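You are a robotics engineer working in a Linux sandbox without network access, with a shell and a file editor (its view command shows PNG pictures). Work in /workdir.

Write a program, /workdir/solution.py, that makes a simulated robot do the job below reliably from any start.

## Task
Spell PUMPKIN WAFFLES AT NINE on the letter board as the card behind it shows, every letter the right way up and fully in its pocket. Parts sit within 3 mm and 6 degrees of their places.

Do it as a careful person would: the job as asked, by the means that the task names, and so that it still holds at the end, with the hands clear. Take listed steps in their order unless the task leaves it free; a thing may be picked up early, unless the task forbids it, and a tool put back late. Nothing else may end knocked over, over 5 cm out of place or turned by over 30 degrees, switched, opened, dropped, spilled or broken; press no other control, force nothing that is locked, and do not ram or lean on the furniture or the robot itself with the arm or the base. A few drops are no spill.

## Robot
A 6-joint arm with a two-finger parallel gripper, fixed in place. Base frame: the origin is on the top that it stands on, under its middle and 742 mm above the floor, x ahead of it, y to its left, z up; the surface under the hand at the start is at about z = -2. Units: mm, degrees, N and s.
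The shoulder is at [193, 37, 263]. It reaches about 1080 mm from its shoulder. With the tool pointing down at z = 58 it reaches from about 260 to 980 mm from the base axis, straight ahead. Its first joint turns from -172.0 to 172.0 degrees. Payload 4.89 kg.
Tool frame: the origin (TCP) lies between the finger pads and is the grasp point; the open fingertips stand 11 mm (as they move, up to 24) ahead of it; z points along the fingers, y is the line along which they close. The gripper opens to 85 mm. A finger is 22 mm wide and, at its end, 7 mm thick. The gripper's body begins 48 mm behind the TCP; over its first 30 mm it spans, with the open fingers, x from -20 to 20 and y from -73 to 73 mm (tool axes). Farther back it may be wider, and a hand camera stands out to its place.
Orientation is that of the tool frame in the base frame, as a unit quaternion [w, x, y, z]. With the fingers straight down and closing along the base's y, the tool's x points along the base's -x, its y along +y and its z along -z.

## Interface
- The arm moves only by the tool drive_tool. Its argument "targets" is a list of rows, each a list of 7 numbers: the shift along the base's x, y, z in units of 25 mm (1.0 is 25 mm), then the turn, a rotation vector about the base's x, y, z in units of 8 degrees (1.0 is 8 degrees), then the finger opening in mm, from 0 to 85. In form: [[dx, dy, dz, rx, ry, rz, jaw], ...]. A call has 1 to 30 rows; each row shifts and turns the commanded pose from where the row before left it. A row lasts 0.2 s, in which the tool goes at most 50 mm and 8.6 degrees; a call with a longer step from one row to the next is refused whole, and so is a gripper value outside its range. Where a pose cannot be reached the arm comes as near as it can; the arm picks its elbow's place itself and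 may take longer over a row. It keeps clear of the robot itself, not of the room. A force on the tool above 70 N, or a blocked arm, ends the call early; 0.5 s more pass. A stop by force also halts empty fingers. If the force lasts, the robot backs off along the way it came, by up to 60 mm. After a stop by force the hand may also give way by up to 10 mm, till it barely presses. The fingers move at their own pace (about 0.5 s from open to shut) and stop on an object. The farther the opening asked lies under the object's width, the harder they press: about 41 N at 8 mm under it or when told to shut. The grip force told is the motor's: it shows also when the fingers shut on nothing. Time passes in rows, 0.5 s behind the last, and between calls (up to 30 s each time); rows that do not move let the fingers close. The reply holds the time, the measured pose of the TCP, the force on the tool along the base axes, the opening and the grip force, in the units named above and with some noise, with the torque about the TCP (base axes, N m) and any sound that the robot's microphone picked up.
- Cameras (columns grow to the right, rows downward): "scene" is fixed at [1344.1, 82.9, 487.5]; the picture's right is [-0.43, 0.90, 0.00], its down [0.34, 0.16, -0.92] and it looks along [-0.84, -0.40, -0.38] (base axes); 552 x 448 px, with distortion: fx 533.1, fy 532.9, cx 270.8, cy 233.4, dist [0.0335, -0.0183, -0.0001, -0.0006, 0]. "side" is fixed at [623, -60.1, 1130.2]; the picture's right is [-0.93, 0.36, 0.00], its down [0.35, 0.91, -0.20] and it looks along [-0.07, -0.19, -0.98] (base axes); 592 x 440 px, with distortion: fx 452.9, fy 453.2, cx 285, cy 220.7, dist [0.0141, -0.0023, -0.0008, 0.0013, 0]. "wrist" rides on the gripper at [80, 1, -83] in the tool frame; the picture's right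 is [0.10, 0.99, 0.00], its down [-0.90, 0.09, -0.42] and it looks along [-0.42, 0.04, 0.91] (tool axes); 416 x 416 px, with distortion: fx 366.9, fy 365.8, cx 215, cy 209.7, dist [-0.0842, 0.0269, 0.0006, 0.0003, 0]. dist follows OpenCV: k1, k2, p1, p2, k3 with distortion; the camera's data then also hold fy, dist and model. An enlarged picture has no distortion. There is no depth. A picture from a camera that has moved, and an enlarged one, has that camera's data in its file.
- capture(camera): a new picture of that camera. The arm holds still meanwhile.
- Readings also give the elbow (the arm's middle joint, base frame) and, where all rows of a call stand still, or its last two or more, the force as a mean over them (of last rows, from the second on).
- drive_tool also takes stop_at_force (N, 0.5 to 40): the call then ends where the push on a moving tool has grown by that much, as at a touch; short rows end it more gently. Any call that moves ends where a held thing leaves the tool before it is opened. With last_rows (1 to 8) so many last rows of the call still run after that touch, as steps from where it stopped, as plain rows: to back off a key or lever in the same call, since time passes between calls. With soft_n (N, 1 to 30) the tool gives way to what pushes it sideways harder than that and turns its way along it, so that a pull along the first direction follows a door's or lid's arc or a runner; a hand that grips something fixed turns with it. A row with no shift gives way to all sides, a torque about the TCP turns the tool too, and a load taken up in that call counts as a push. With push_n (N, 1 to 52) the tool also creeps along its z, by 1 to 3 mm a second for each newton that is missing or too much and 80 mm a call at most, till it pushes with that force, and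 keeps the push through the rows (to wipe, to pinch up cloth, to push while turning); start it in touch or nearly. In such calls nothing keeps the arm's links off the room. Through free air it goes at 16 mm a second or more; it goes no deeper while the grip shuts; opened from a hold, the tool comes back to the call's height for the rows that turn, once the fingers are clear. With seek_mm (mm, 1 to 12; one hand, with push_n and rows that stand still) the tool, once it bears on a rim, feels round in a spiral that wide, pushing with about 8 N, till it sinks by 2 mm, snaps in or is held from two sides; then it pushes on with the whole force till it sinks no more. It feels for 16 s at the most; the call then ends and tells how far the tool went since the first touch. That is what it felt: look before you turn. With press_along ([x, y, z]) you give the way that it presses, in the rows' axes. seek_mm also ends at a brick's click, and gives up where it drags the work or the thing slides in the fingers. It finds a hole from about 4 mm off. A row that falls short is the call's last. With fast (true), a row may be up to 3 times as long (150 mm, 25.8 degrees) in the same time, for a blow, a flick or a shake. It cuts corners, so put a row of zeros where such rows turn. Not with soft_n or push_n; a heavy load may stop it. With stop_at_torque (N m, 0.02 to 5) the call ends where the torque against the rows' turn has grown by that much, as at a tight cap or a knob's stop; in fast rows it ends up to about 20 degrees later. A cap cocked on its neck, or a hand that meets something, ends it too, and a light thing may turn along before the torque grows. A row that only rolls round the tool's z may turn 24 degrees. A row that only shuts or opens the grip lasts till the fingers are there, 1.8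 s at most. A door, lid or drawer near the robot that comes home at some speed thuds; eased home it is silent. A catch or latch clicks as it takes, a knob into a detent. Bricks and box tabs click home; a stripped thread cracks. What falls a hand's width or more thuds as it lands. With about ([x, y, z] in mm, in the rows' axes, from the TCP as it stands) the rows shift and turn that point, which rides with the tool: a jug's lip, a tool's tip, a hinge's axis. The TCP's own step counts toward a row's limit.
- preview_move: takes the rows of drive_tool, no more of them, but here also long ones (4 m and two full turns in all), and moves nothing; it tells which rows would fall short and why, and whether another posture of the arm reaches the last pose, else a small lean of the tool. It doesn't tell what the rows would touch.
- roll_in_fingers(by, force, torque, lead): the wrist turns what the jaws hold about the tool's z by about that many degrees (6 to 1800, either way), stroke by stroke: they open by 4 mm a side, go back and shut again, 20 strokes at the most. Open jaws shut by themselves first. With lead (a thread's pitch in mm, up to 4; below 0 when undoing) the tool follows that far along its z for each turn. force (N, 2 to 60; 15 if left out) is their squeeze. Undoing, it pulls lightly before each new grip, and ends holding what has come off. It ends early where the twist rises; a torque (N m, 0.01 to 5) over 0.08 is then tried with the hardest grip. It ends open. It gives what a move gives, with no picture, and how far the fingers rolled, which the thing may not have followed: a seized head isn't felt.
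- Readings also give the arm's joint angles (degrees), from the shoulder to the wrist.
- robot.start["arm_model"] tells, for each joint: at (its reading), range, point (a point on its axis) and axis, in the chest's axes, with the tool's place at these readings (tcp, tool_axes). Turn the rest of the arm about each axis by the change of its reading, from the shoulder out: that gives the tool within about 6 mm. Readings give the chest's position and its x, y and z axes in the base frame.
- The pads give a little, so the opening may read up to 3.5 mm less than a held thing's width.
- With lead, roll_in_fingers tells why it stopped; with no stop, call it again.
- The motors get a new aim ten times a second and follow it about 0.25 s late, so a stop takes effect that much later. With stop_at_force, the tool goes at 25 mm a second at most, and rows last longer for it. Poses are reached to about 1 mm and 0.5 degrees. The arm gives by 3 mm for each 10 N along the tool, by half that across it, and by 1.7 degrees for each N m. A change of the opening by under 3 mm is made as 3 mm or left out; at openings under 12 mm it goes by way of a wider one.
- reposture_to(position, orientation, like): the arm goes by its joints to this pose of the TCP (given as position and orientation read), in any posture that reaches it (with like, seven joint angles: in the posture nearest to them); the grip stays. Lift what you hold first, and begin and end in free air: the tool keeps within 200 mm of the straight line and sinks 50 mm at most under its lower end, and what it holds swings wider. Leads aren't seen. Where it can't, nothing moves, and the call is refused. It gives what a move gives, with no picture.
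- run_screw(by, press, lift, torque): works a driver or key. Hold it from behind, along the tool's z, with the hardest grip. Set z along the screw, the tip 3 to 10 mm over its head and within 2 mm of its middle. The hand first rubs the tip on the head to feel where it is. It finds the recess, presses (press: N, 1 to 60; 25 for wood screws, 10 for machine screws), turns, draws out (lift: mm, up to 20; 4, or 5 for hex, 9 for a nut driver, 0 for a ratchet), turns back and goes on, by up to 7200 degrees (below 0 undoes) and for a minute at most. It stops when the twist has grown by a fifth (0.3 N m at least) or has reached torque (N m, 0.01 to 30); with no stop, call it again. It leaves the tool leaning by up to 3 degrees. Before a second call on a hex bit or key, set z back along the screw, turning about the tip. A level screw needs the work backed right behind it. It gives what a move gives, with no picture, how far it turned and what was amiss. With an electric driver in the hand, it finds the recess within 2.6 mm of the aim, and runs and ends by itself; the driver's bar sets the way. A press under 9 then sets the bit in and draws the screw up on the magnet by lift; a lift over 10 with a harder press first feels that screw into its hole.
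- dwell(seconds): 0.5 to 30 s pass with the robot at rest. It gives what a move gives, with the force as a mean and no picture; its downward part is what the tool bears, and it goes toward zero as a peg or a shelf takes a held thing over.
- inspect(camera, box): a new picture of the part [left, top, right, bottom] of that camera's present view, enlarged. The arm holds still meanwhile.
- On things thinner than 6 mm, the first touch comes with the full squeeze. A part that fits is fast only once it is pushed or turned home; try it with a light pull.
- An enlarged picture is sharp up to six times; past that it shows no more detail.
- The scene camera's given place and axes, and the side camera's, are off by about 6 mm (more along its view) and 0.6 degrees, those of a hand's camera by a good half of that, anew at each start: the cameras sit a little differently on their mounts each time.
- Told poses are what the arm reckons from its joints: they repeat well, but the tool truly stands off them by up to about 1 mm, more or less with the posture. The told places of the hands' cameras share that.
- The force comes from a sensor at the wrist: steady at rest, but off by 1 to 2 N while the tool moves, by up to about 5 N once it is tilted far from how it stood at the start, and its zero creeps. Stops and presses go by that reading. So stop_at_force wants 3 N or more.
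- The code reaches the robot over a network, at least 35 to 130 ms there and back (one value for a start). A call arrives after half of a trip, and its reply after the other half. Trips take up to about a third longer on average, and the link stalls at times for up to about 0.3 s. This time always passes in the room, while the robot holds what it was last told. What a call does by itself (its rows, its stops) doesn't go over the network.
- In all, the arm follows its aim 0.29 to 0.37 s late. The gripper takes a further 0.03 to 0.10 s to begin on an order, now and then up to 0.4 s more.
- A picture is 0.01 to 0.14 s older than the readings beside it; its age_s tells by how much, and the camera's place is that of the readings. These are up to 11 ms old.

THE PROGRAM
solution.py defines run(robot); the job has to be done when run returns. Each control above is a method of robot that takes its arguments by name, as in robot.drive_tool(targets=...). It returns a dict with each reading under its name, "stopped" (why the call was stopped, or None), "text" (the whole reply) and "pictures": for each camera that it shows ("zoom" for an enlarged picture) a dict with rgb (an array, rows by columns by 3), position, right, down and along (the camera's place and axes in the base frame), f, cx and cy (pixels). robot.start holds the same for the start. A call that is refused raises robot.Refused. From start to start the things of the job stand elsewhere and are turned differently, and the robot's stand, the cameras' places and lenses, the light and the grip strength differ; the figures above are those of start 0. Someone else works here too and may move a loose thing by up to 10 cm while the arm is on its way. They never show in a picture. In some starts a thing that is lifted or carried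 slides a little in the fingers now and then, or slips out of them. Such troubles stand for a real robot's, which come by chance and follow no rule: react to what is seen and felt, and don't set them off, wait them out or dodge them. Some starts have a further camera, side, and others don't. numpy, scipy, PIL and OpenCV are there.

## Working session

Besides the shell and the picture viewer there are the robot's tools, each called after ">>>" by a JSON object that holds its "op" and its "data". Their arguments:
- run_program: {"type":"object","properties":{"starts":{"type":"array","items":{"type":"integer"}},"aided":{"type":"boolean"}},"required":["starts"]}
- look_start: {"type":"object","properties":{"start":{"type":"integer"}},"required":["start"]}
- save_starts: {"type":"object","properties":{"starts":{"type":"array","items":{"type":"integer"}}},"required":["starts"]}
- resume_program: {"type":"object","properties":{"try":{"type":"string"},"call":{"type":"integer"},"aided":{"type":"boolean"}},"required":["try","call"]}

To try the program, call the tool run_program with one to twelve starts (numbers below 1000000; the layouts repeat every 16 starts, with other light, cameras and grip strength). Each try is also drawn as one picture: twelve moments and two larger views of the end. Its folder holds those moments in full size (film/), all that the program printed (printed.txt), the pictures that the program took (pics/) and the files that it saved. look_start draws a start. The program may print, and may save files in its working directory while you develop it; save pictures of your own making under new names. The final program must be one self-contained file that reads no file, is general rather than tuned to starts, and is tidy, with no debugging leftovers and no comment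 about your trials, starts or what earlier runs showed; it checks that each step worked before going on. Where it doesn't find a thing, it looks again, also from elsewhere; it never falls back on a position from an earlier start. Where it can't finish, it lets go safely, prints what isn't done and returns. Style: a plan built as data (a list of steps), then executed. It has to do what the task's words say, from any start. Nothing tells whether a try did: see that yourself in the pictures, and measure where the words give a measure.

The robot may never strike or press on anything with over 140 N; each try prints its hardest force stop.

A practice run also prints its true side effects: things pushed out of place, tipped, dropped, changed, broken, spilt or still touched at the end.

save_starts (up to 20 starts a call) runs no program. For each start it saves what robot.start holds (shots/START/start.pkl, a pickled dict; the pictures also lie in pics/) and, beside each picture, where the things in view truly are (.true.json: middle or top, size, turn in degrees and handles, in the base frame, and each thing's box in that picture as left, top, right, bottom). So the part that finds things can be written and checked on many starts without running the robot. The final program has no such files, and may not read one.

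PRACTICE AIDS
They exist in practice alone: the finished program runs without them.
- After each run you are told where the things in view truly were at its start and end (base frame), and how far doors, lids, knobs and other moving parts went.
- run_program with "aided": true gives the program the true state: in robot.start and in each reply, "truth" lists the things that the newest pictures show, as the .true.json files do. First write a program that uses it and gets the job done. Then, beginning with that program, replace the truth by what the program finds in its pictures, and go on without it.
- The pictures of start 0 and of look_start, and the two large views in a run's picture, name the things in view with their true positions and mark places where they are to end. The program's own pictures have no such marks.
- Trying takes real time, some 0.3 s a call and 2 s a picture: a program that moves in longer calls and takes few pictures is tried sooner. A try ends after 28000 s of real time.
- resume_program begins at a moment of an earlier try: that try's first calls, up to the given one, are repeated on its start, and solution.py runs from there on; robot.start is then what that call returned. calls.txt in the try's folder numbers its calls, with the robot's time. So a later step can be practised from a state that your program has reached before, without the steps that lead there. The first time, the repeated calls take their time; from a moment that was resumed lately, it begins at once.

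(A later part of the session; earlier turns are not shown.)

>>> {"op": "save_starts", "data": {"starts": [16,17,18,19,20,21,22,23,24,25,26,27,28,29,30,31,1000,1001,50003,777777]}}

```text
shots/16: start.pkl, pics/000_scene.true.json, pics/000_wrist.true.json, pics/000_side.true.json
shots/17: start.pkl, pics/000_scene.true.json, pics/000_wrist.true.json, pics/000_side.true.json
shots/18: start.pkl, pics/000_scene.true.json, pics/000_wrist.true.json, pics/000_side.true.json
shots/19: start.pkl, pics/000_scene.true.json, pics/000_wrist.true.json, pics/000_side.true.json
shots/20: start.pkl, pics/000_scene.true.json, pics/000_wrist.true.json, pics/000_side.true.json
shots/21: start.pkl, pics/000_scene.true.json, pics/000_wrist.true.json, pics/000_side.true.json
shots/22: start.pkl, pics/000_scene.true.json, pics/000_wrist.true.json, pics/000_side.true.json
shots/23: start.pkl, pics/000_scene.true.json, pics/000_wrist.true.json, pics/000_side.true.json
shots/24: start.pkl, pics/000_scene.true.json, pics/000_wrist.true.json, pics/000_side.true.json
shots/25: start.pkl, pics/000_scene.true.json, pics/000_wrist.true.json, pics/000_side.true.json
shots/26: start.pkl, pics/000_scene.true.json, pics/000_wrist.true.json, pics/000_side.true.json
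shots/27: start.pkl, pics/000_scene.true.json, pics/000_wrist.true.json, pics/000_side.true.json
shots/28: start.pkl, pics/000_scene.true.json, pics/000_wrist.true.json, pics/000_side.true.json
shots/29: start.pkl, pics/000_scene.true.json, pics/000_wrist.true.json, pics/000_side.true.json
shots/30: start.pkl, pics/000_scene.true.json, pics/000_wrist.true.json, pics/000_side.true.json
shots/31: start.pkl, pics/000_scene.true.json, pics/000_wrist.true.json, pics/000_side.true.json
shots/1000: start.pkl, pics/000_scene.true.json, pics/000_wrist.true.json, pics/000_side.true.json
shots/1001: start.pkl, pics/000_scene.true.json, pics/000_wrist.true.json, pics/000_side.true.json
shots/50003: start.pkl, pics/000_scene.true.json, pics/000_wrist.true.json, pics/000_side.true.json
shots/777777: start.pkl, pics/000_scene.true.json, pics/000_wrist.true.json, pics/000_side.true.json
```

```bash
cd /workdir; python3 -c "
import json,glob,numpy as np,pickle,cv2
L=[0,16,1,17,777777,3,19,50003,8,24,1000,9,25,1001]
for i in L:
    j=json.load(open(f'shots/{i}/pics/000_scene.true.json'))
    s=pickle.load(open(f'shots/{i}/start.pkl','rb'))
    print(i,s['position'],s['pictures']['scene']['position'],s['pictures']['scene']['f'],[(t['name'][7],t['centre'],t['yaw']) for t in j['things'][:3]])
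M=np.zeros((448*3,552*4,3),np.uint8)
for k,i in enumerate([1,17,777777,0,3,19,50003,16,9,25,1001,1000]):
    s=pickle.load(open(f'shots/{i}/start.pkl','rb'))
    M[k//4*448:k//4*448+448,k%4*552:k%4*552+552]=s['pictures']['scene']['rgb']
cv2.imwrite('dev/m.png',M[...,::-1])
"
```

```text
0 [315.5, -415.9, 270.8] [1344.1   82.9  487.5] 533.1 [('p', [810.0, -227.0, 7.0], 83.0), ('u', [348.0, -514.0, 7.0], -58.0), ('m', [354.0, -78.0, 7.0], -111.0)]
16 [441.0, 93.0, 269.2] [1307.2  129.4  574.2] 515.2 [('p', [810.0, -227.0, 7.0], 83.0), ('u', [348.0, -514.0, 7.0], -58.0), ('m', [354.0, -78.0, 7.0], -111.0)]
1 [290.0, -429.6, 360.3] [  959.2 -1346.2   665.2] 612.4 [('p', [784.0, -220.0, 2.0], -138.0), ('u', [276.0, -63.0, 2.0], 24.0), ('m', [870.0, -143.0, 2.0], -105.0)]
17 [473.2, -379.9, 276.2] [  514.2 -1117.1   483.7] 571.2 [('p', [784.0, -220.0, 2.0], -138.0), ('u', [276.0, -63.0, 2.0], 24.0), ('m', [870.0, -143.0, 2.0], -105.0)]
777777 [442.3, -73.7, 344.5] [  821.  -1097.5   372.9] 478.9 [('p', [784.0, -220.0, 2.0], -138.0), ('u', [276.0, -63.0, 2.0], 24.0), ('m', [870.0, -143.0, 2.0], -105.0)]
3 [595.6, -74.8, 365.4] [1402.3  331.6  486.3] 544.1 [('p', [102.0, -441.0, 1.0], 104.0), ('u', [393.0, -292.0, 1.0], -67.0), ('m', [209.0, -241.0, 1.0], 16.0)]
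19 [493.9, 10.9, 319.1] [1257.9  495.6  523.6] 503.6 [('p', [102.0, -441.0, 1.0], 104.0), ('u', [393.0, -292.0, 1.0], -67.0), ('m', [209.0, -241.0, 1.0], 16.0)]
50003 [385.9, -199.0, 357.6] [1384.   825.2  641.3] 612.4 [('p', [102.0, -441.0, 1.0], 104.0), ('u', [393.0, -292.0, 1.0], -67.0), ('m', [209.0, -241.0, 1.0], 16.0)]
8 [249.3, -503.1, 357.3] [  993.3 -1394.7   731.1] 624.7 [('p', [392.0, 221.0, 4.0], 101.0), ('u', [331.0, -327.0, 4.0], 83.0), ('m', [300.0, 162.0, 4.0], -126.0)]
24 [470.7, -211.6, 312.8] [  681.5 -1195.    441.8] 514.0 [('p', [392.0, 221.0, 4.0], 101.0), ('u', [332.0, -327.0, 4.0], 83.0), ('m', [300.0, 163.0, 4.0], -126.0)]
1000 [222.5, -369.7, 329.8] [  664.9 -1538.4   536.2] 600.3 [('p', [392.0, 221.0, 4.0], 101.0), ('u', [331.0, -327.0, 4.0], 83.0), ('m', [300.0, 162.0, 4.0], -126.0)]
9 [590.6, 148.9, 301.2] [  983.7 -1083.    565. ] 488.8 [('p', [392.0, 172.0, 0.0], -34.0), ('u', [787.0, -467.0, 0.0], -170.0), ('m', [822.0, -322.0, 0.0], -86.0)]
25 [559.7, 129.2, 357.2] [  663.1 -1272.5   410.4] 456.4 [('p', [392.0, 172.0, 0.0], -34.0), ('u', [787.0, -467.0, 0.0], -170.0), ('m', [822.0, -322.0, 0.0], -86.0)]
1001 [536.6, -59.3, 336.4] [ 1107.3 -1829.9   813.7] 612.4 [('p', [392.0, 172.0, 0.0], -34.0), ('u', [787.0, -467.0, 0.0], -170.0), ('m', [822.0, -322.0, 0.0], -86.0)]
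```

View /workdir/dev/m.png

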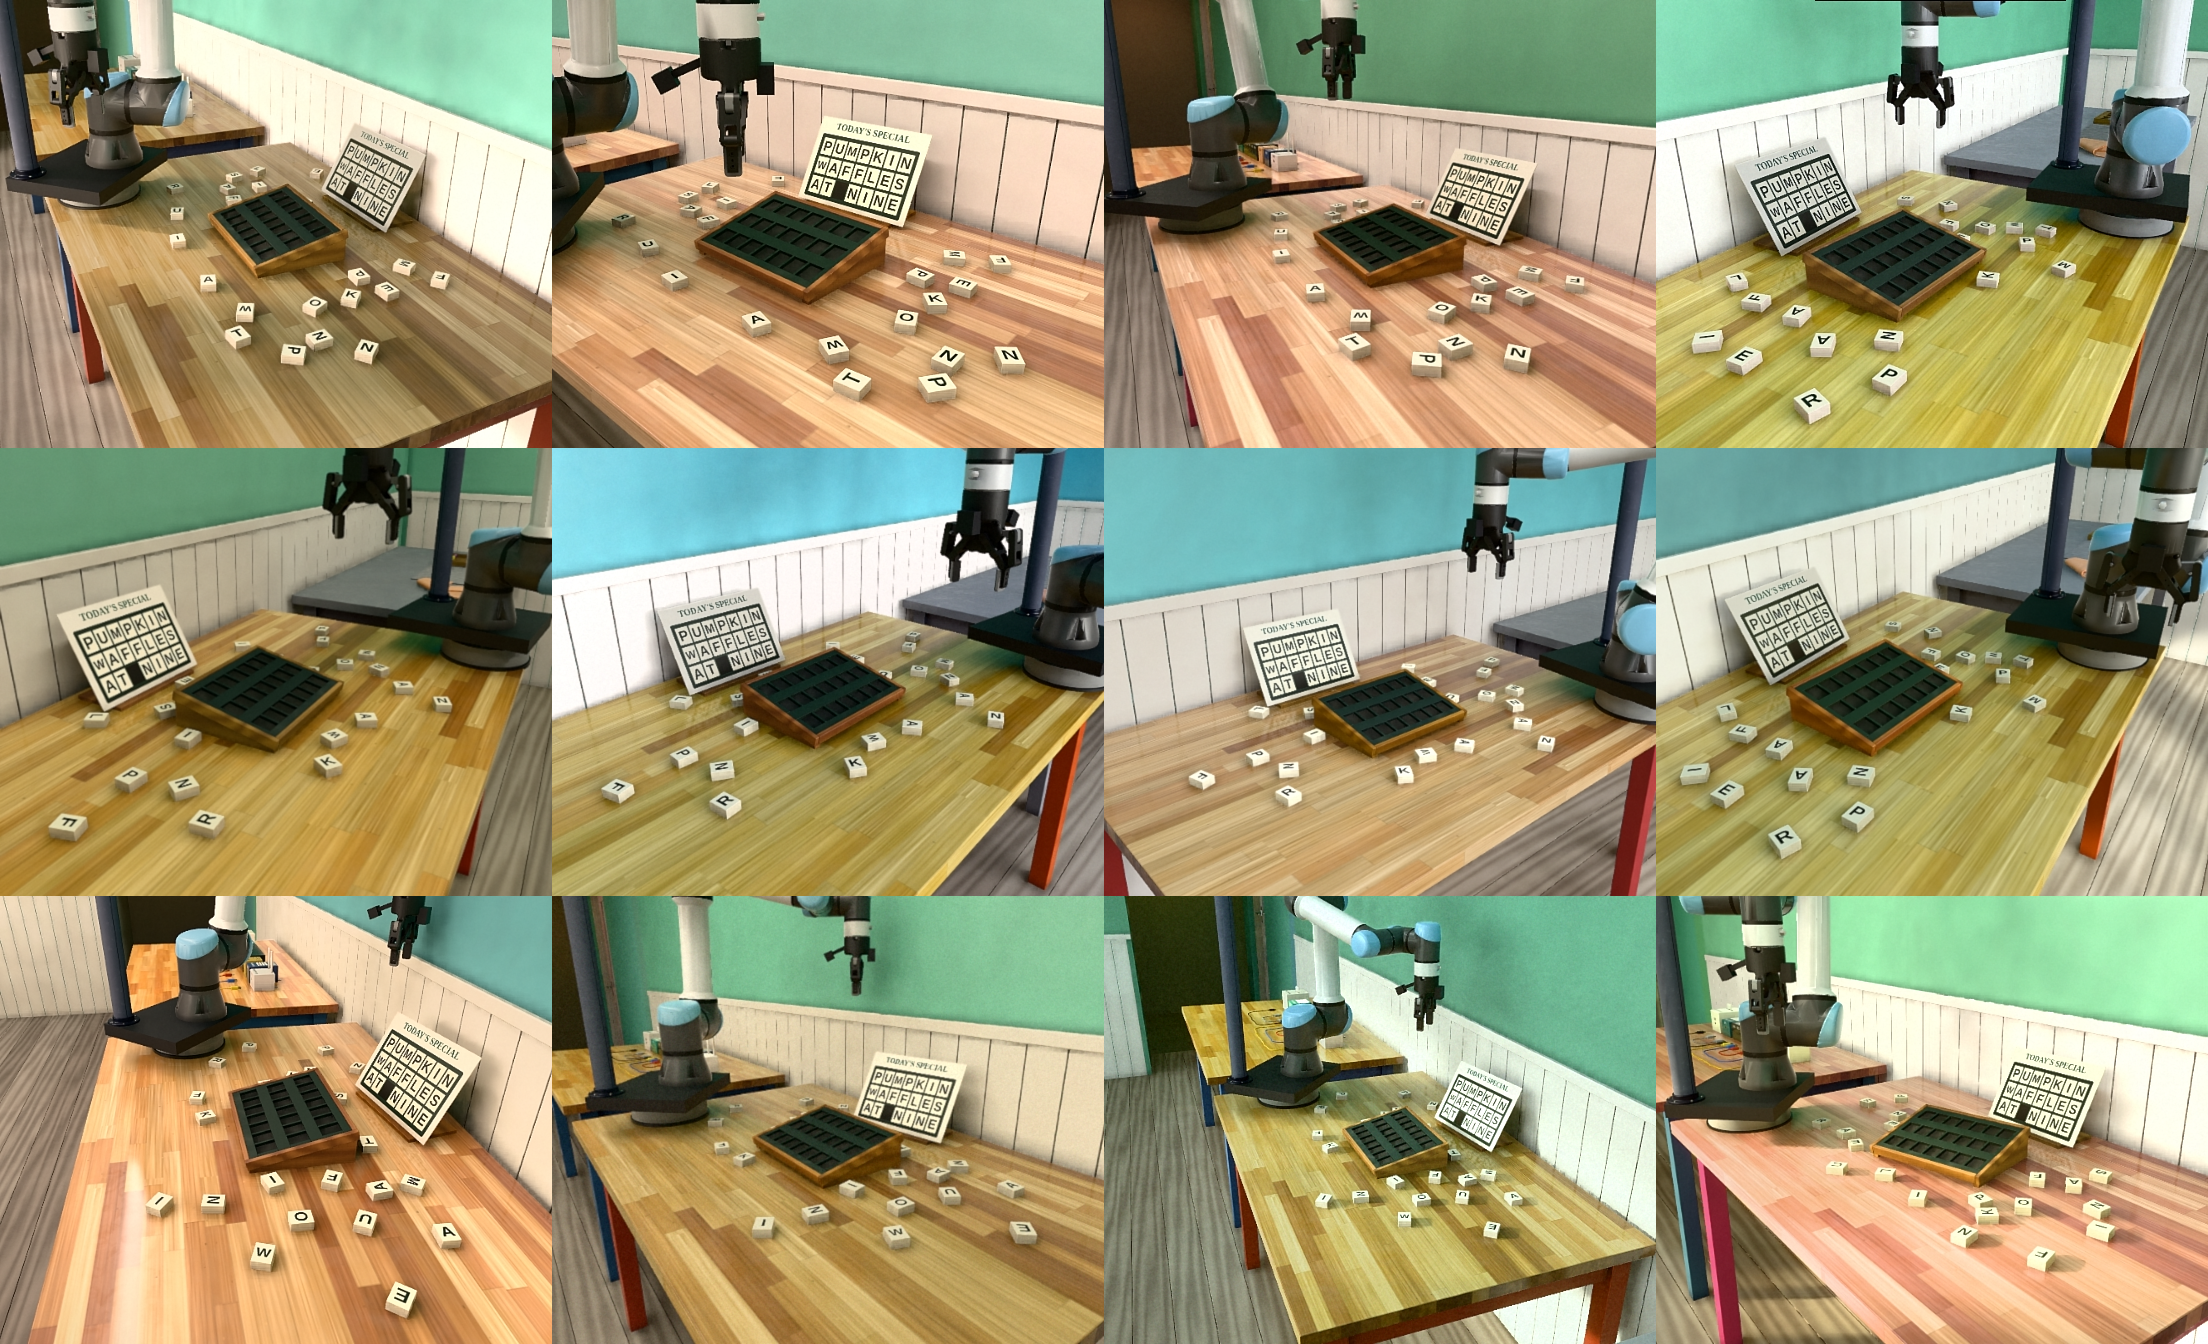

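```bash
cd /workdir; cat > dev/lib.py <<'EOF'
import numpy as np, cv2, pickle
from scipy.spatial.transform import Rotation as Rot
def qmat(q): return Rot.from_quat([q[1],q[2],q[3],q[0]]).as_matrix()
def Rz(a): return Rot.from_euler('z',a,degrees=True).as_matrix()
DOWN=np.diag([-1.,1.,-1.])
class Cam:
    def __init__(s,p):
        s.rgb=p.get('rgb'); s.pos=np.array(p['position'],float)
        s.R=np.array([p['right'],p['down'],p['along']],float)
        u,_,v=np.linalg.svd(s.R); s.R=u@v
        s.K=np.array([[p['f'],0,p['cx']],[0,p.get('fy',p['f']),p['cy']],[0,0,1.]])
        s.dist=np.array(p.get('dist',np.zeros(5)),float)
    def proj(s,P):
        P=np.asarray(P,float); c=(P-s.pos)@s.R.T
        x=c[...,0]/c[...,2]; y=c[...,1]/c[...,2]; k1,k2,p1,p2,k3=s.dist
        r=x*x+y*y; g=1+r*(k1+r*(k2+r*k3))
        u=x*g+2*p1*x*y+p2*(r+2*x*x); v=y*g+p1*(r+2*y*y)+2*p2*x*y
        return np.stack([u*s.K[0,0]+s.K[0,2],v*s.K[1,1]+s.K[1,2]],-1)
    def rays(s,uv):
        n=cv2.undistortPoints(np.asarray(uv,float).reshape(-1,1,2),s.K,s.dist).reshape(-1,2)
        return np.c_[n,np.ones(len(n))]@s.R
    def atz(s,uv,z):
        d=s.rays(uv); return s.pos+d*((z-s.pos[2])/d[:,2:])
class Arm:
    def __init__(s,robot):
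        s.r=robot; s.log=[]; s.last=robot.start; s.p=np.array(s.last['position'],float); s.R=qmat(s.last['orientation']); s.jaw=85
    def note(s,tag,r):
        s.log.append((tag,r)); s.last=r; return r
    def go(s,p,R=None,jaw=None,step=45,n=1,hold=1,**kw):
        R=s.R if R is None else R; jaw=s.jaw if jaw is None else jaw
        d=np.array(p,float)-s.p; w=Rot.from_matrix(R@s.R.T).as_rotvec(degrees=True)
        n=max(n,int(np.ceil(np.linalg.norm(d)/step)),int(np.ceil(np.linalg.norm(w)/8.4)))
        rows=[[*(d/n/25),*(w/n/8),jaw]]*n+[[0,0,0,0,0,0,jaw]]*hold
        for i in range(0,len(rows),30):
            r=s.r.drive_tool(targets=[[float(x) for x in a] for a in rows[i:i+30]],**kw)
        s.p=np.array(p,float); s.R=R; s.jaw=jaw
        e=Rot.from_matrix(qmat(r['orientation'])@R.T).as_rotvec(degrees=True)
        print('go',np.round(p,1),'err',np.round(np.array(r['position'])-p,1),np.round(e,2),'F',r['force'],'w',r['grip_width'],r['grip_force'],'J',r['joint angles'],r['stopped'],'t',r['clock'],list(r.get('pictures',{})))
        return s.note('go',r)
    def cap(s,c='wrist'): return s.note('cap',s.r.capture(camera=c))
    def zoom(s,box,c='wrist'): return s.note('zoom',s.r.inspect(camera=c,box=box))
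    def save(s): pickle.dump([('start',s.r.start)]+s.log,open('log.pkl','wb'))
EOF
python3 -c "
import sys; sys.path.insert(0,'dev')
from lib import *
s=pickle.load(open('shots/0/start.pkl','rb'))
c=Cam(s['pictures']['side'])
print(c.atz([[220,144],[338,120]],65),c.atz([[236,229],[355,207]],25),c.atz([[288,175]],45))
print(c.atz([[18,103],[510,32],[68,429]],-2))
print(c.atz([[236,97],[340,70]],10))
"
cat dev/lib.py > solution.py; cat >> solution.py <<'EOF'
def run(robot):
    a=Arm(robot)
    try:
        r=a.go([470,-370,260],DOWN); print(r['text'])
        r=a.cap(); print(r['text'])
        r=a.zoom([104,104,312,312]); print(r['text']); print({k:v for k,v in r['pictures']['zoom'].items() if k!='rgb'},r['pictures']['zoom']['rgb'].shape)
        r=a.zoom([0,0,416,416]); print(r['text']); print({k:v for k,v in r['pictures']['zoom'].items() if k!='rgb'},r['pictures']['zoom']['rgb'].shape)
        for yaw in (-45,-100,-150):
            R=Rz(yaw)@DOWN
            a.go(np.array([505,-380,200])-Rz(yaw)@[30,0,0],R); a.cap()
        R=Rz(-100)@DOWN
        a.go([505,-380,110],R); a.cap(); a.zoom([104,104,312,312])
        a.go([505,-380,200],R)
        a.zoom([140,200,340,330],'scene'); a.zoom([0,130,552,448],'scene')
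        R=Rz(-21)@DOWN
        a.go([354,-78,200],R,jaw=60); a.cap()
        a.go([354,-78,80],R); a.cap()
        a.go([354,-78,22],R); a.cap()
        a.go([354,-78,22],R,jaw=20,hold=3); a.cap(); a.zoom([108,208,316,416])
        a.go([354,-78,100],R); a.cap(); a.zoom([108,208,316,416]); a.cap('scene')
        a.go([354,-78,23],R); a.go([354,-78,23],R,jaw=50); a.go([354,-78,120],R); a.cap()
    finally: a.save()
EOF
```

```text
[[ 626.02064018 -500.78991715   65.        ]
 [ 328.57710264 -453.90416321   65.        ]] [[ 663.35753199 -293.22873071   25.        ]
 [ 366.34336184 -238.5608502    25.        ]] [[ 494.99051844 -371.02723464   45.        ]]
[[1092.89513245 -831.74201635   -2.        ]
 [-230.31110311 -546.12254923   -2.        ]
 [1189.6489803     5.0236687    -2.        ]]
[[ 542.20808461 -632.8115267    10.        ]
 [ 253.71833336 -605.23302717   10.        ]]
```

```bash
cd /workdir; sed -i 's/R=Rz(-21)@DOWN/R=Rz(-111)@DOWN/' solution.py; sed -i 's/a.go(\[354,-78,22\]/a.go([354,-78,26]/g; s/a.go(\[354,-78,23\]/a.go([354,-78,26.5]/g' solution.py; tail -12 solution.py
```

```text
        R=Rz(-100)@DOWN
        a.go([505,-380,110],R); a.cap(); a.zoom([104,104,312,312])
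        a.go([505,-380,200],R)
        a.zoom([140,200,340,330],'scene'); a.zoom([0,130,552,448],'scene')
        R=Rz(-111)@DOWN
        a.go([354,-78,200],R,jaw=60); a.cap()
        a.go([354,-78,80],R); a.cap()
        a.go([354,-78,26],R); a.cap()
        a.go([354,-78,26],R,jaw=20,hold=3); a.cap(); a.zoom([108,208,316,416])
        a.go([354,-78,100],R); a.cap(); a.zoom([108,208,316,416]); a.cap('scene')
        a.go([354,-78,26.5],R); a.go([354,-78,26.5],R,jaw=50); a.go([354,-78,120],R); a.cap()
    finally: a.save()
```

>>> {"op": "run_program", "data": {"starts": [0], "aided": true}}

```text
start 0: the program ran to its end; ended at 26 s after 33 calls; force stops 0; side effects: none; picture: runs/004_start0/film.png
truly, at the start (base frame, mm): letter p tile middle [810.0, -227.0, 7.0], turned 83.0 degrees; letter u tile middle [348.0, -514.0, 7.0], turned -58.0 degrees; letter m tile middle [354.0, -78.0, 7.0], turned -111.0 degrees; letter p tile middle [264.0, -178.0, 7.0], turned 111.0 degrees; letter k tile middle [462.0, -201.0, 7.0], turned -170.0 degrees; letter i tile middle [421.0, -530.0, 7.0], turned -57.0 degrees; letter n tile middle [107.0, -436.0, 7.0], turned 53.0 degrees; letter w tile middle [182.0, -231.0, 7.0], turned 16.0 degrees; letter a tile middle [778.0, -362.0, 7.0], turned -67.0 degrees; letter f tile middle [719.0, -548.0, 7.0], turned -171.0 degrees; letter f tile middle [234.0, -380.0, 7.0], turned -5.0 degrees; letter l tile middle [675.0, -634.0, 7.0], turned -34.0 degrees; letter e tile middle [308.0, -323.0, 7.0], turned 73.0 degrees; letter s tile middle [116.0, -557.0, 7.0], turned -169.0 degrees; letter a tile middle [726.0, -453.0, 7.0], turned -83.0 degrees; letter t tile middle [170.0, -158.0, 7.0], turned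 -10.0 degrees
truly, at the end (base frame, mm): letter p tile middle [810.0, -227.0, 7.0], turned 83.0 degrees; letter u tile middle [348.0, -514.0, 7.0], turned -58.0 degrees; letter m tile middle [353.0, -77.0, 7.0], turned -111.0 degrees; letter p tile middle [264.0, -178.0, 7.0], turned 111.0 degrees; letter k tile middle [462.0, -201.0, 7.0], turned -170.0 degrees; letter i tile middle [421.0, -530.0, 7.0], turned -57.0 degrees; letter n tile middle [107.0, -436.0, 7.0], turned 53.0 degrees; letter w tile middle [182.0, -231.0, 7.0], turned 16.0 degrees; letter a tile middle [778.0, -362.0, 7.0], turned -67.0 degrees; letter f tile middle [719.0, -548.0, 7.0], turned -171.0 degrees; letter f tile middle [234.0, -380.0, 7.0], turned -5.0 degrees; letter l tile middle [675.0, -634.0, 7.0], turned -34.0 degrees; letter e tile middle [308.0, -323.0, 7.0], turned 73.0 degrees; letter s tile middle [116.0, -557.0, 7.0], turned -169.0 degrees; letter a tile middle [726.0, -453.0, 7.0], turned -83.0 degrees; letter t tile middle [170.0, -158.0, 7.0], turned -10.0 degrees
array([ 390.3, -367.8,  342.1]), 'right': array([-0.1011,  0.9948, -0.0033]), 'down': array([0.9002, 0.0929, 0.4255]), 'along': array([ 0.4237,  0.0401, -0.9049]), 'f': 721.0, 'cx': 222.1, 'cy': 211.5, 'age_s': 0.047} (416, 416, 3)
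0.95 times; it has an f, cx and cy of its own
{'position': array([ 390.3, -367.8,  342.1]), 'right': array([-0.1011,  0.9948, -0.0033]), 'down': array([0.9001, 0.0929, 0.4257]), 'along': array([ 0.4239,  0.0401, -0.9048]), 'f': 348.4, 'cx': 215.3, 'cy': 210.0, 'age_s': 0.027} (416, 416, 3)
go [ 483.8 -358.8  200. ] err [0.  0.4 0. ] [-0.26 -0.02 -0.03] F [-0.3, 0.0, 0.6] w 85.1 0.0 J [-54.1, 16.4, 0.0, 109.3, 126.0, 90.2, -9.0] None t 4.0 []
go [ 510.2 -350.5  200. ] err [0.1 0.3 0. ] [-0.16  0.01 -0.23] F [-0.3, -0.8, 0.2] w 85.1 0.0 J [-51.4, 18.2, 0.0, 106.7, 125.0, 90.1, 48.8] None t 6.3 []
go [ 531. -365.  200.] err [ 0.6  0.4 -0.1] [0.05 0.25 0.13] F [-0.1, 0.2, 0.1] w 85.1 0.1 J [-50.6, 21.4, 0.0, 102.1, 123.3, 90.1, 99.3] None t 8.6 []
go [ 505 -380  110] err [0.8 0.4 0. ] [-0.06  0.25  0.18] F [0.2, 0.1, 0.5] w 85.1 0.0 J [-53.5, 28.3, 0.0, 108.3, 136.5, 90.2, 46.4] None t 10.7 []
go [ 505 -380  200] err [ 0.5  0.9 -0.3] [-0.06  0.25  0.02] F [-0.1, -0.1, -0.4] w 85.1 0.1 J [-53.5, 20.1, 0.0, 104.1, 124.1, 90.2, 46.5] None t 12.1 []
go [354 -78 200] err [0.  0.9 0. ] [ 0.06  0.32 -0.1 ] F [0.3, -0.1, 0.2] w 60.0 0.2 J [-40.7, -21.0, 0.0, 144.6, 123.5, 90.2, 70.4] None t 14.7 []
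go [354 -78  80] err [0.1 1.2 0.5] [ 0.06 -0.09 -0.1 ] F [-0.2, 0.3, 0.4] w 60.0 0.1 J [-40.8, 3.9, 0.0, 154.6, 158.5, 89.9, 70.2] None t 16.3 []
go [354 -78  26] err [ 0.2  1.2 -0.2] [ 0.06 -0.09 -0.1 ] F [0.0, -0.1, 0.6] w 60.0 0.2 J [-40.8, 21.1, 0.0, 156.0, 177.1, 89.9, 70.2] None t 17.6 []
go [354 -78  26] err [ 0.2  1.2 -0.2] [ 0.06 -0.09 -0.1 ] F [-0.3, 0.0, 0.6] w 39.9 40.6 J [-40.8, 21.1, 0.0, 156.0, 177.2, 89.9, 70.2] None t 19.8 []
go [354 -78 100] err [ 0.6  0.8 -0.1] [ 0.06 -0.09 -0.1 ] F [-0.4, -0.1, 0.1] w 39.9 40.8 J [-40.9, -1.5, 0.0, 153.4, 151.9, 89.9, 70.2] None t 21.2 []
go [354.  -78.   26.5] err [-0.1  1.4  0.1] [ 0.06 -0.09 -0.1 ] F [0.1, -0.2, 0.6] w 39.9 40.8 J [-40.9, 20.9, 0.0, 156.1, 177.0, 89.9, 70.2] None t 22.7 []
go [354.  -78.   26.5] err [-0.2  1.5  0.1] [ 0.06 -0.09 -0.1 ] F [-0.2, -0.3, 0.7] w 49.8 0.1 J [-40.9, 20.9, 0.0, 156.1, 177.0, 89.9, 70.2] None t 24.0 []
go [354 -78 120] err [ 0.   0.8 -0.1] [ 0.06 -0.09 -0.1 ] F [0.0, 0.2, 0.0] w 49.8 0.0 J [-40.9, -6.7, 0.0, 152.2, 145.5, 89.9, 70.2] None t 25.5 []
```

```bash
cd /workdir; ls runs/004_start0 runs/004_start0/pics; head -40 runs/004_start0/printed.txt; cat > dev/mont.py <<'EOF'
import sys,pickle,numpy as np,cv2
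def mont(ims,cols,scale=1,labels=None):
    ims=[cv2.resize(i,None,fx=scale,fy=scale,interpolation=cv2.INTER_CUBIC if scale>1 else cv2.INTER_AREA) if scale!=1 else i for i in ims]
    ims=[np.dstack([i]*3) if i.ndim==2 else i for i in ims]
    h=max(i.shape[0] for i in ims); w=max(i.shape[1] for i in ims)
    M=np.zeros((h*((len(ims)+cols-1)//cols),w*cols,3),np.uint8)
    for k,i in enumerate(ims):
        M[k//cols*h:k//cols*h+i.shape[0],k%cols*w:k%cols*w+i.shape[1]]=i
        cv2.putText(M,str(labels[k] if labels else k),(k%cols*w+3,k//cols*h+14),0,.5,(255,0,0),1,cv2.LINE_AA)
    cv2.imwrite('/workdir/dev/m.png',M[...,::-1])
if __name__=='__main__':
    L=pickle.load(open(sys.argv[1]+'/log.pkl','rb'))
    P=[(k,p['rgb']) for k,(t,r) in enumerate(L) if t!='start' for p in r.get('pictures',{}).values()]
    if len(sys.argv)>3: P=P[int(sys.argv[2]):int(sys.argv[3])]
    mont([p for k,p in P],int(sys.argv[4]) if len(sys.argv)>4 else 5,labels=[k for k,p in P])
EOF
python3 dev/mont.py runs/004_start0 0 20 5
```

```text
runs/004_start0:
calls.txt
film
film.png
log.pkl
pics
printed.txt
solution.py

runs/004_start0/pics:
000_scene.json
000_scene.png
000_side.json
000_side.png
000_wrist.json
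000_wrist.png
002_wrist.json
002_wrist.png
003_zoom.json
003_zoom.png
004_zoom.json
004_zoom.png
006_wrist.json
006_wrist.png
009_wrist.json
009_wrist.png
011_wrist.json
011_wrist.png
013_wrist.json
013_wrist.png
014_zoom.json
014_zoom.png
017_zoom.json
017_zoom.png
018_zoom.json
018_zoom.png
020_wrist.json
020_wrist.png
022_wrist.json
022_wrist.png
025_wrist.json
025_wrist.png
027_wrist.json
027_wrist.png
028_zoom.json
028_zoom.png
030_wrist.json
030_wrist.png
031_zoom.json
031_zoom.png
032_scene.json
032_scene.png
036_wrist.json
036_wrist.png
go [ 470 -370  260] err [ 0.1  0.2 -0.6] [0. 0. 0.] F [-0.3, -0.1, 0.0] w 85.1 0.1 J [-56.1, 11.7, 0.0, 105.2, 117.0, 90.0, -56.0] None t 1.7 []
clock: 1.7
position: [470.1, -369.8, 259.4]
orientation: [0.0, 0.0, 1.0, 0.0]
force: [-0.3, -0.1, 0.0]
moment: [-0.02, -0.05, 0.0]
grip_width: 85.1
grip_force: 0.1
joint angles: [-56.1, 11.7, 0.0, 105.2, 117.0, 90.0, -56.0]
elbow: [114.1, -67.8, 678.8]
joints allow a turn about the tool's z of: [230.0, -120.0]
chest position: [0.0, -0.1, 263.3]
chest axes: [[1.0, 0.0001, 0.0], [-0.0001, 1.0, 0.0], [0.0, 0.0, 1.0]]
taken
1.97 times; it has an f, cx and cy of its own
{'position': array([ 390.3, -367.8,  342.1]), 'right': array([-0.1011,  0.9948, -0.0033]), 'down': array([0.9002, 0.0929, 0.4255]), 'along': array([ 0.4237,  0.0401, -0.9049]), 'f': 721.0, 'cx': 222.1, 'cy': 211.5, 'age_s': 0.047} (416, 416, 3)
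0.95 times; it has an f, cx and cy of its own
{'position': array([ 390.3, -367.8,  342.1]), 'right': array([-0.1011,  0.9948, -0.0033]), 'down': array([0.9001, 0.0929, 0.4257]), 'along': array([ 0.4239,  0.0401, -0.9048]), 'f': 348.4, 'cx': 215.3, 'cy': 210.0, 'age_s': 0.027} (416, 416, 3)
go [ 483.8 -358.8  200. ] err [0.  0.4 0. ] [-0.26 -0.02 -0.03] F [-0.3, 0.0, 0.6] w 85.1 0.0 J [-54.1, 16.4, 0.0, 109.3, 126.0, 90.2, -9.0] None t 4.0 []
go [ 510.2 -350.5  200. ] err [0.1 0.3 0. ] [-0.16  0.01 -0.23] F [-0.3, -0.8, 0.2] w 85.1 0.0 J [-51.4, 18.2, 0.0, 106.7, 125.0, 90.1, 48.8] None t 6.3 []
go [ 531. -365.  200.] err [ 0.6  0.4 -0.1] [0.05 0.25 0.13] F [-0.1, 0.2, 0.1] w 85.1 0.1 J [-50.6, 21.4, 0.0, 102.1, 123.3, 90.1, 99.3] None t 8.6 []
go [ 505 -380  110] err [0.8 0.4 0. ] [-0.06  0.25  0.18] F [0.2, 0.1, 0.5] w 85.1 0.0 J [-53.5, 28.3, 0.0, 108.3, 136.5, 90.2, 46.4] None t 10.7 []
go [ 505 -380  200] err [ 0.5  0.9 -0.3] [-0.06  0.25  0.02] F [-0.1, -0.1, -0.4] w 85.1 0.1 J [-53.5, 20.1, 0.0, 104.1, 124.1, 90.2, 46.5] None t 12.1 []
go [354 -78 200] err [0.  0.9 0. ] [ 0.06  0.32 -0.1 ] F [0.3, -0.1, 0.2] w 60.0 0.2 J [-40.7, -21.0, 0.0, 144.6, 123.5, 90.2, 70.4] None t 14.7 []
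go [354 -78  80] err [0.1 1.2 0.5] [ 0.06 -0.09 -0.1 ] F [-0.2, 0.3, 0.4] w 60.0 0.1 J [-40.8, 3.9, 0.0, 154.6, 158.5, 89.9, 70.2] None t 16.3 []
go [354 -78  26] err [ 0.2  1.2 -0.2] [ 0.06 -0.09 -0.1 ] F [0.0, -0.1, 0.6] w 60.0 0.2 J [-40.8, 21.1, 0.0, 156.0, 177.1, 89.9, 70.2] None t 17.6 []
go [354 -78  26] err [ 0.2  1.2 -0.2] [ 0.06 -0.09 -0.1 ] F [-0.3, 0.0, 0.6] w 39.9 40.6 J [-40.8, 21.1, 0.0, 156.0, 177.2, 89.9, 70.2] None t 19.8 []
go [354 -78 100] err [ 0.6  0.8 -0.1] [ 0.06 -0.09 -0.1 ] F [-0.4, -0.1, 0.1] w 39.9 40.8 J [-40.9, -1.5, 0.0, 153.4, 151.9, 89.9, 70.2] None t 21.2 []
go [354.  -78.   26.5] err [-0.1  1.4  0.1] [ 0.06 -0.09 -0.1 ] F [0.1, -0.2, 0.6] w 39.9 40.8 J [-40.9, 20.9, 0.0, 156.1, 177.0, 89.9, 70.2] None t 22.7 []
go [354.  -78.   26.5] err [-0.2  1.5  0.1] [ 0.06 -0.09 -0.1 ] F [-0.2, -0.3, 0.7] w 49.8 0.1 J [-40.9, 20.9, 0.0, 156.1, 177.0, 89.9, 70.2] None t 24.0 []
go [354 -78 120] err [ 0.   0.8 -0.1] [ 0.06 -0.09 -0.1 ] F [0.0, 0.2, 0.0] w 49.8 0.0 J [-40.9, -6.7, 0.0, 152.2, 145.5, 89.9, 70.2] None t 25.5 []
```

View /workdir/dev/m.png

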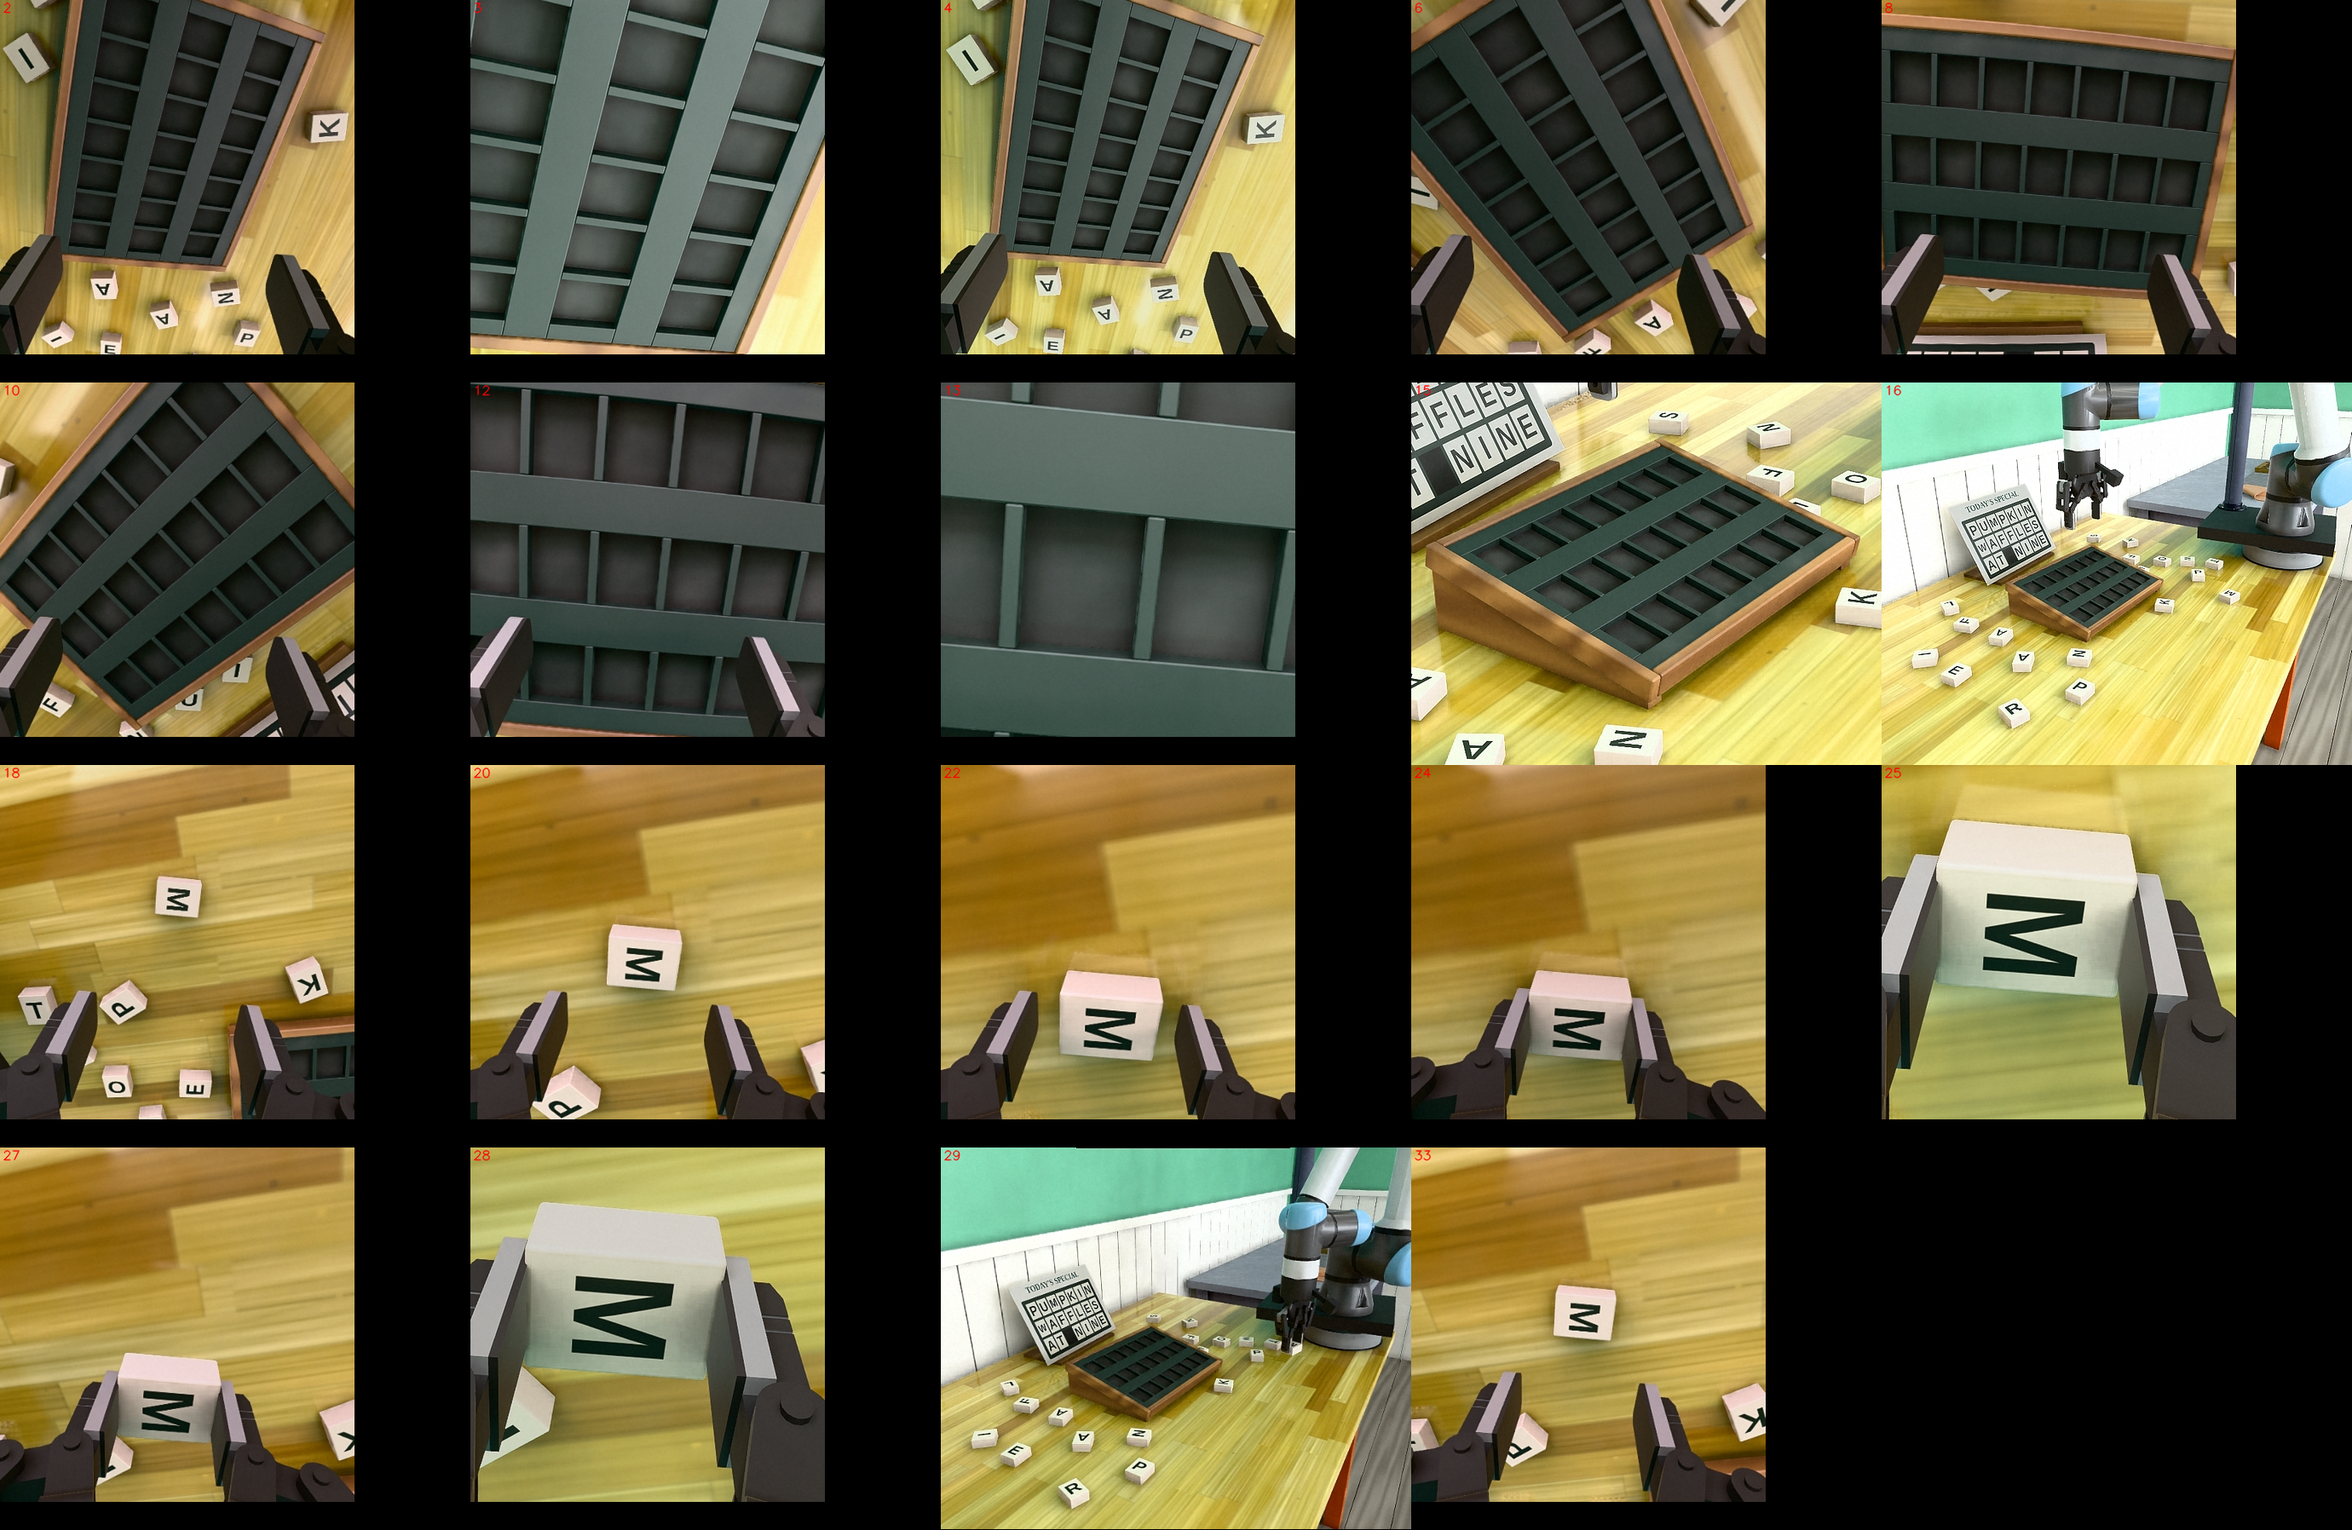

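```bash
cd /workdir; cat > dev/b1.py <<'EOF'
import sys; sys.path.insert(0,'dev')
from lib import *; from mont import mont
from scipy.optimize import minimize
L=pickle.load(open('runs/004_start0/log.pkl','rb'))
C={k:Cam(list(L[k][1]['pictures'].values())[0]) for k in (2,3,4,6,8,10,12,13,15)}
def frame(x):
    R=Rz(x[3])@Rot.from_euler('xy',x[4:6],degrees=True).as_matrix(); return np.array(x[:3]),R
def rect(c,x,res=1,W=170,H=130):
    o,R=frame(x); u,v=np.meshgrid(np.arange(-W,W,res),np.arange(H,-H,-res))
    uv=c.proj(o+u[...,None]*R[:,0]+v[...,None]*R[:,1]).astype(np.float32)
    return cv2.remap(c.rgb,uv[...,0],uv[...,1],cv2.INTER_CUBIC)
def cost(y):
    x=[495,-371,y[0],171,y[1],y[2]]
    G=[]
    for k in (2,6,8,10):
        g=rect(C[k],x,1,100,80).astype(np.float32)[...,1]; m=g>0
        g=np.log(g+10); G.append(((g-cv2.GaussianBlur(g,(0,0),5)),cv2.erode(m.astype(np.uint8),np.ones((15,15)))))
    return -sum((cv2.GaussianBlur(G[i][0],(0,0),1.5)*G[j][0]*G[i][1]*G[j][1]).mean() for i in range(4) for j in range(i))
best=min((minimize(cost,[z,15,0],method='Nelder-Mead',options=dict(initial_simplex=np.array([z,15,0])+np.r_[np.zeros((1,3)),np.eye(3)*2])) for z in (40,48,56)),key=lambda r:r.fun)
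print(best.x); y=best.x;x=[495,-371,y[0],171,y[1],y[2]]
mont([np.clip(255*(rect(C[k],x,.4)/255.)**.6,0,255).astype(np.uint8) for k in (4,8,12,15)],2)
EOF
python3 dev/b1.py
```

```text
[50.3257581  12.00232753  0.30345614]
```

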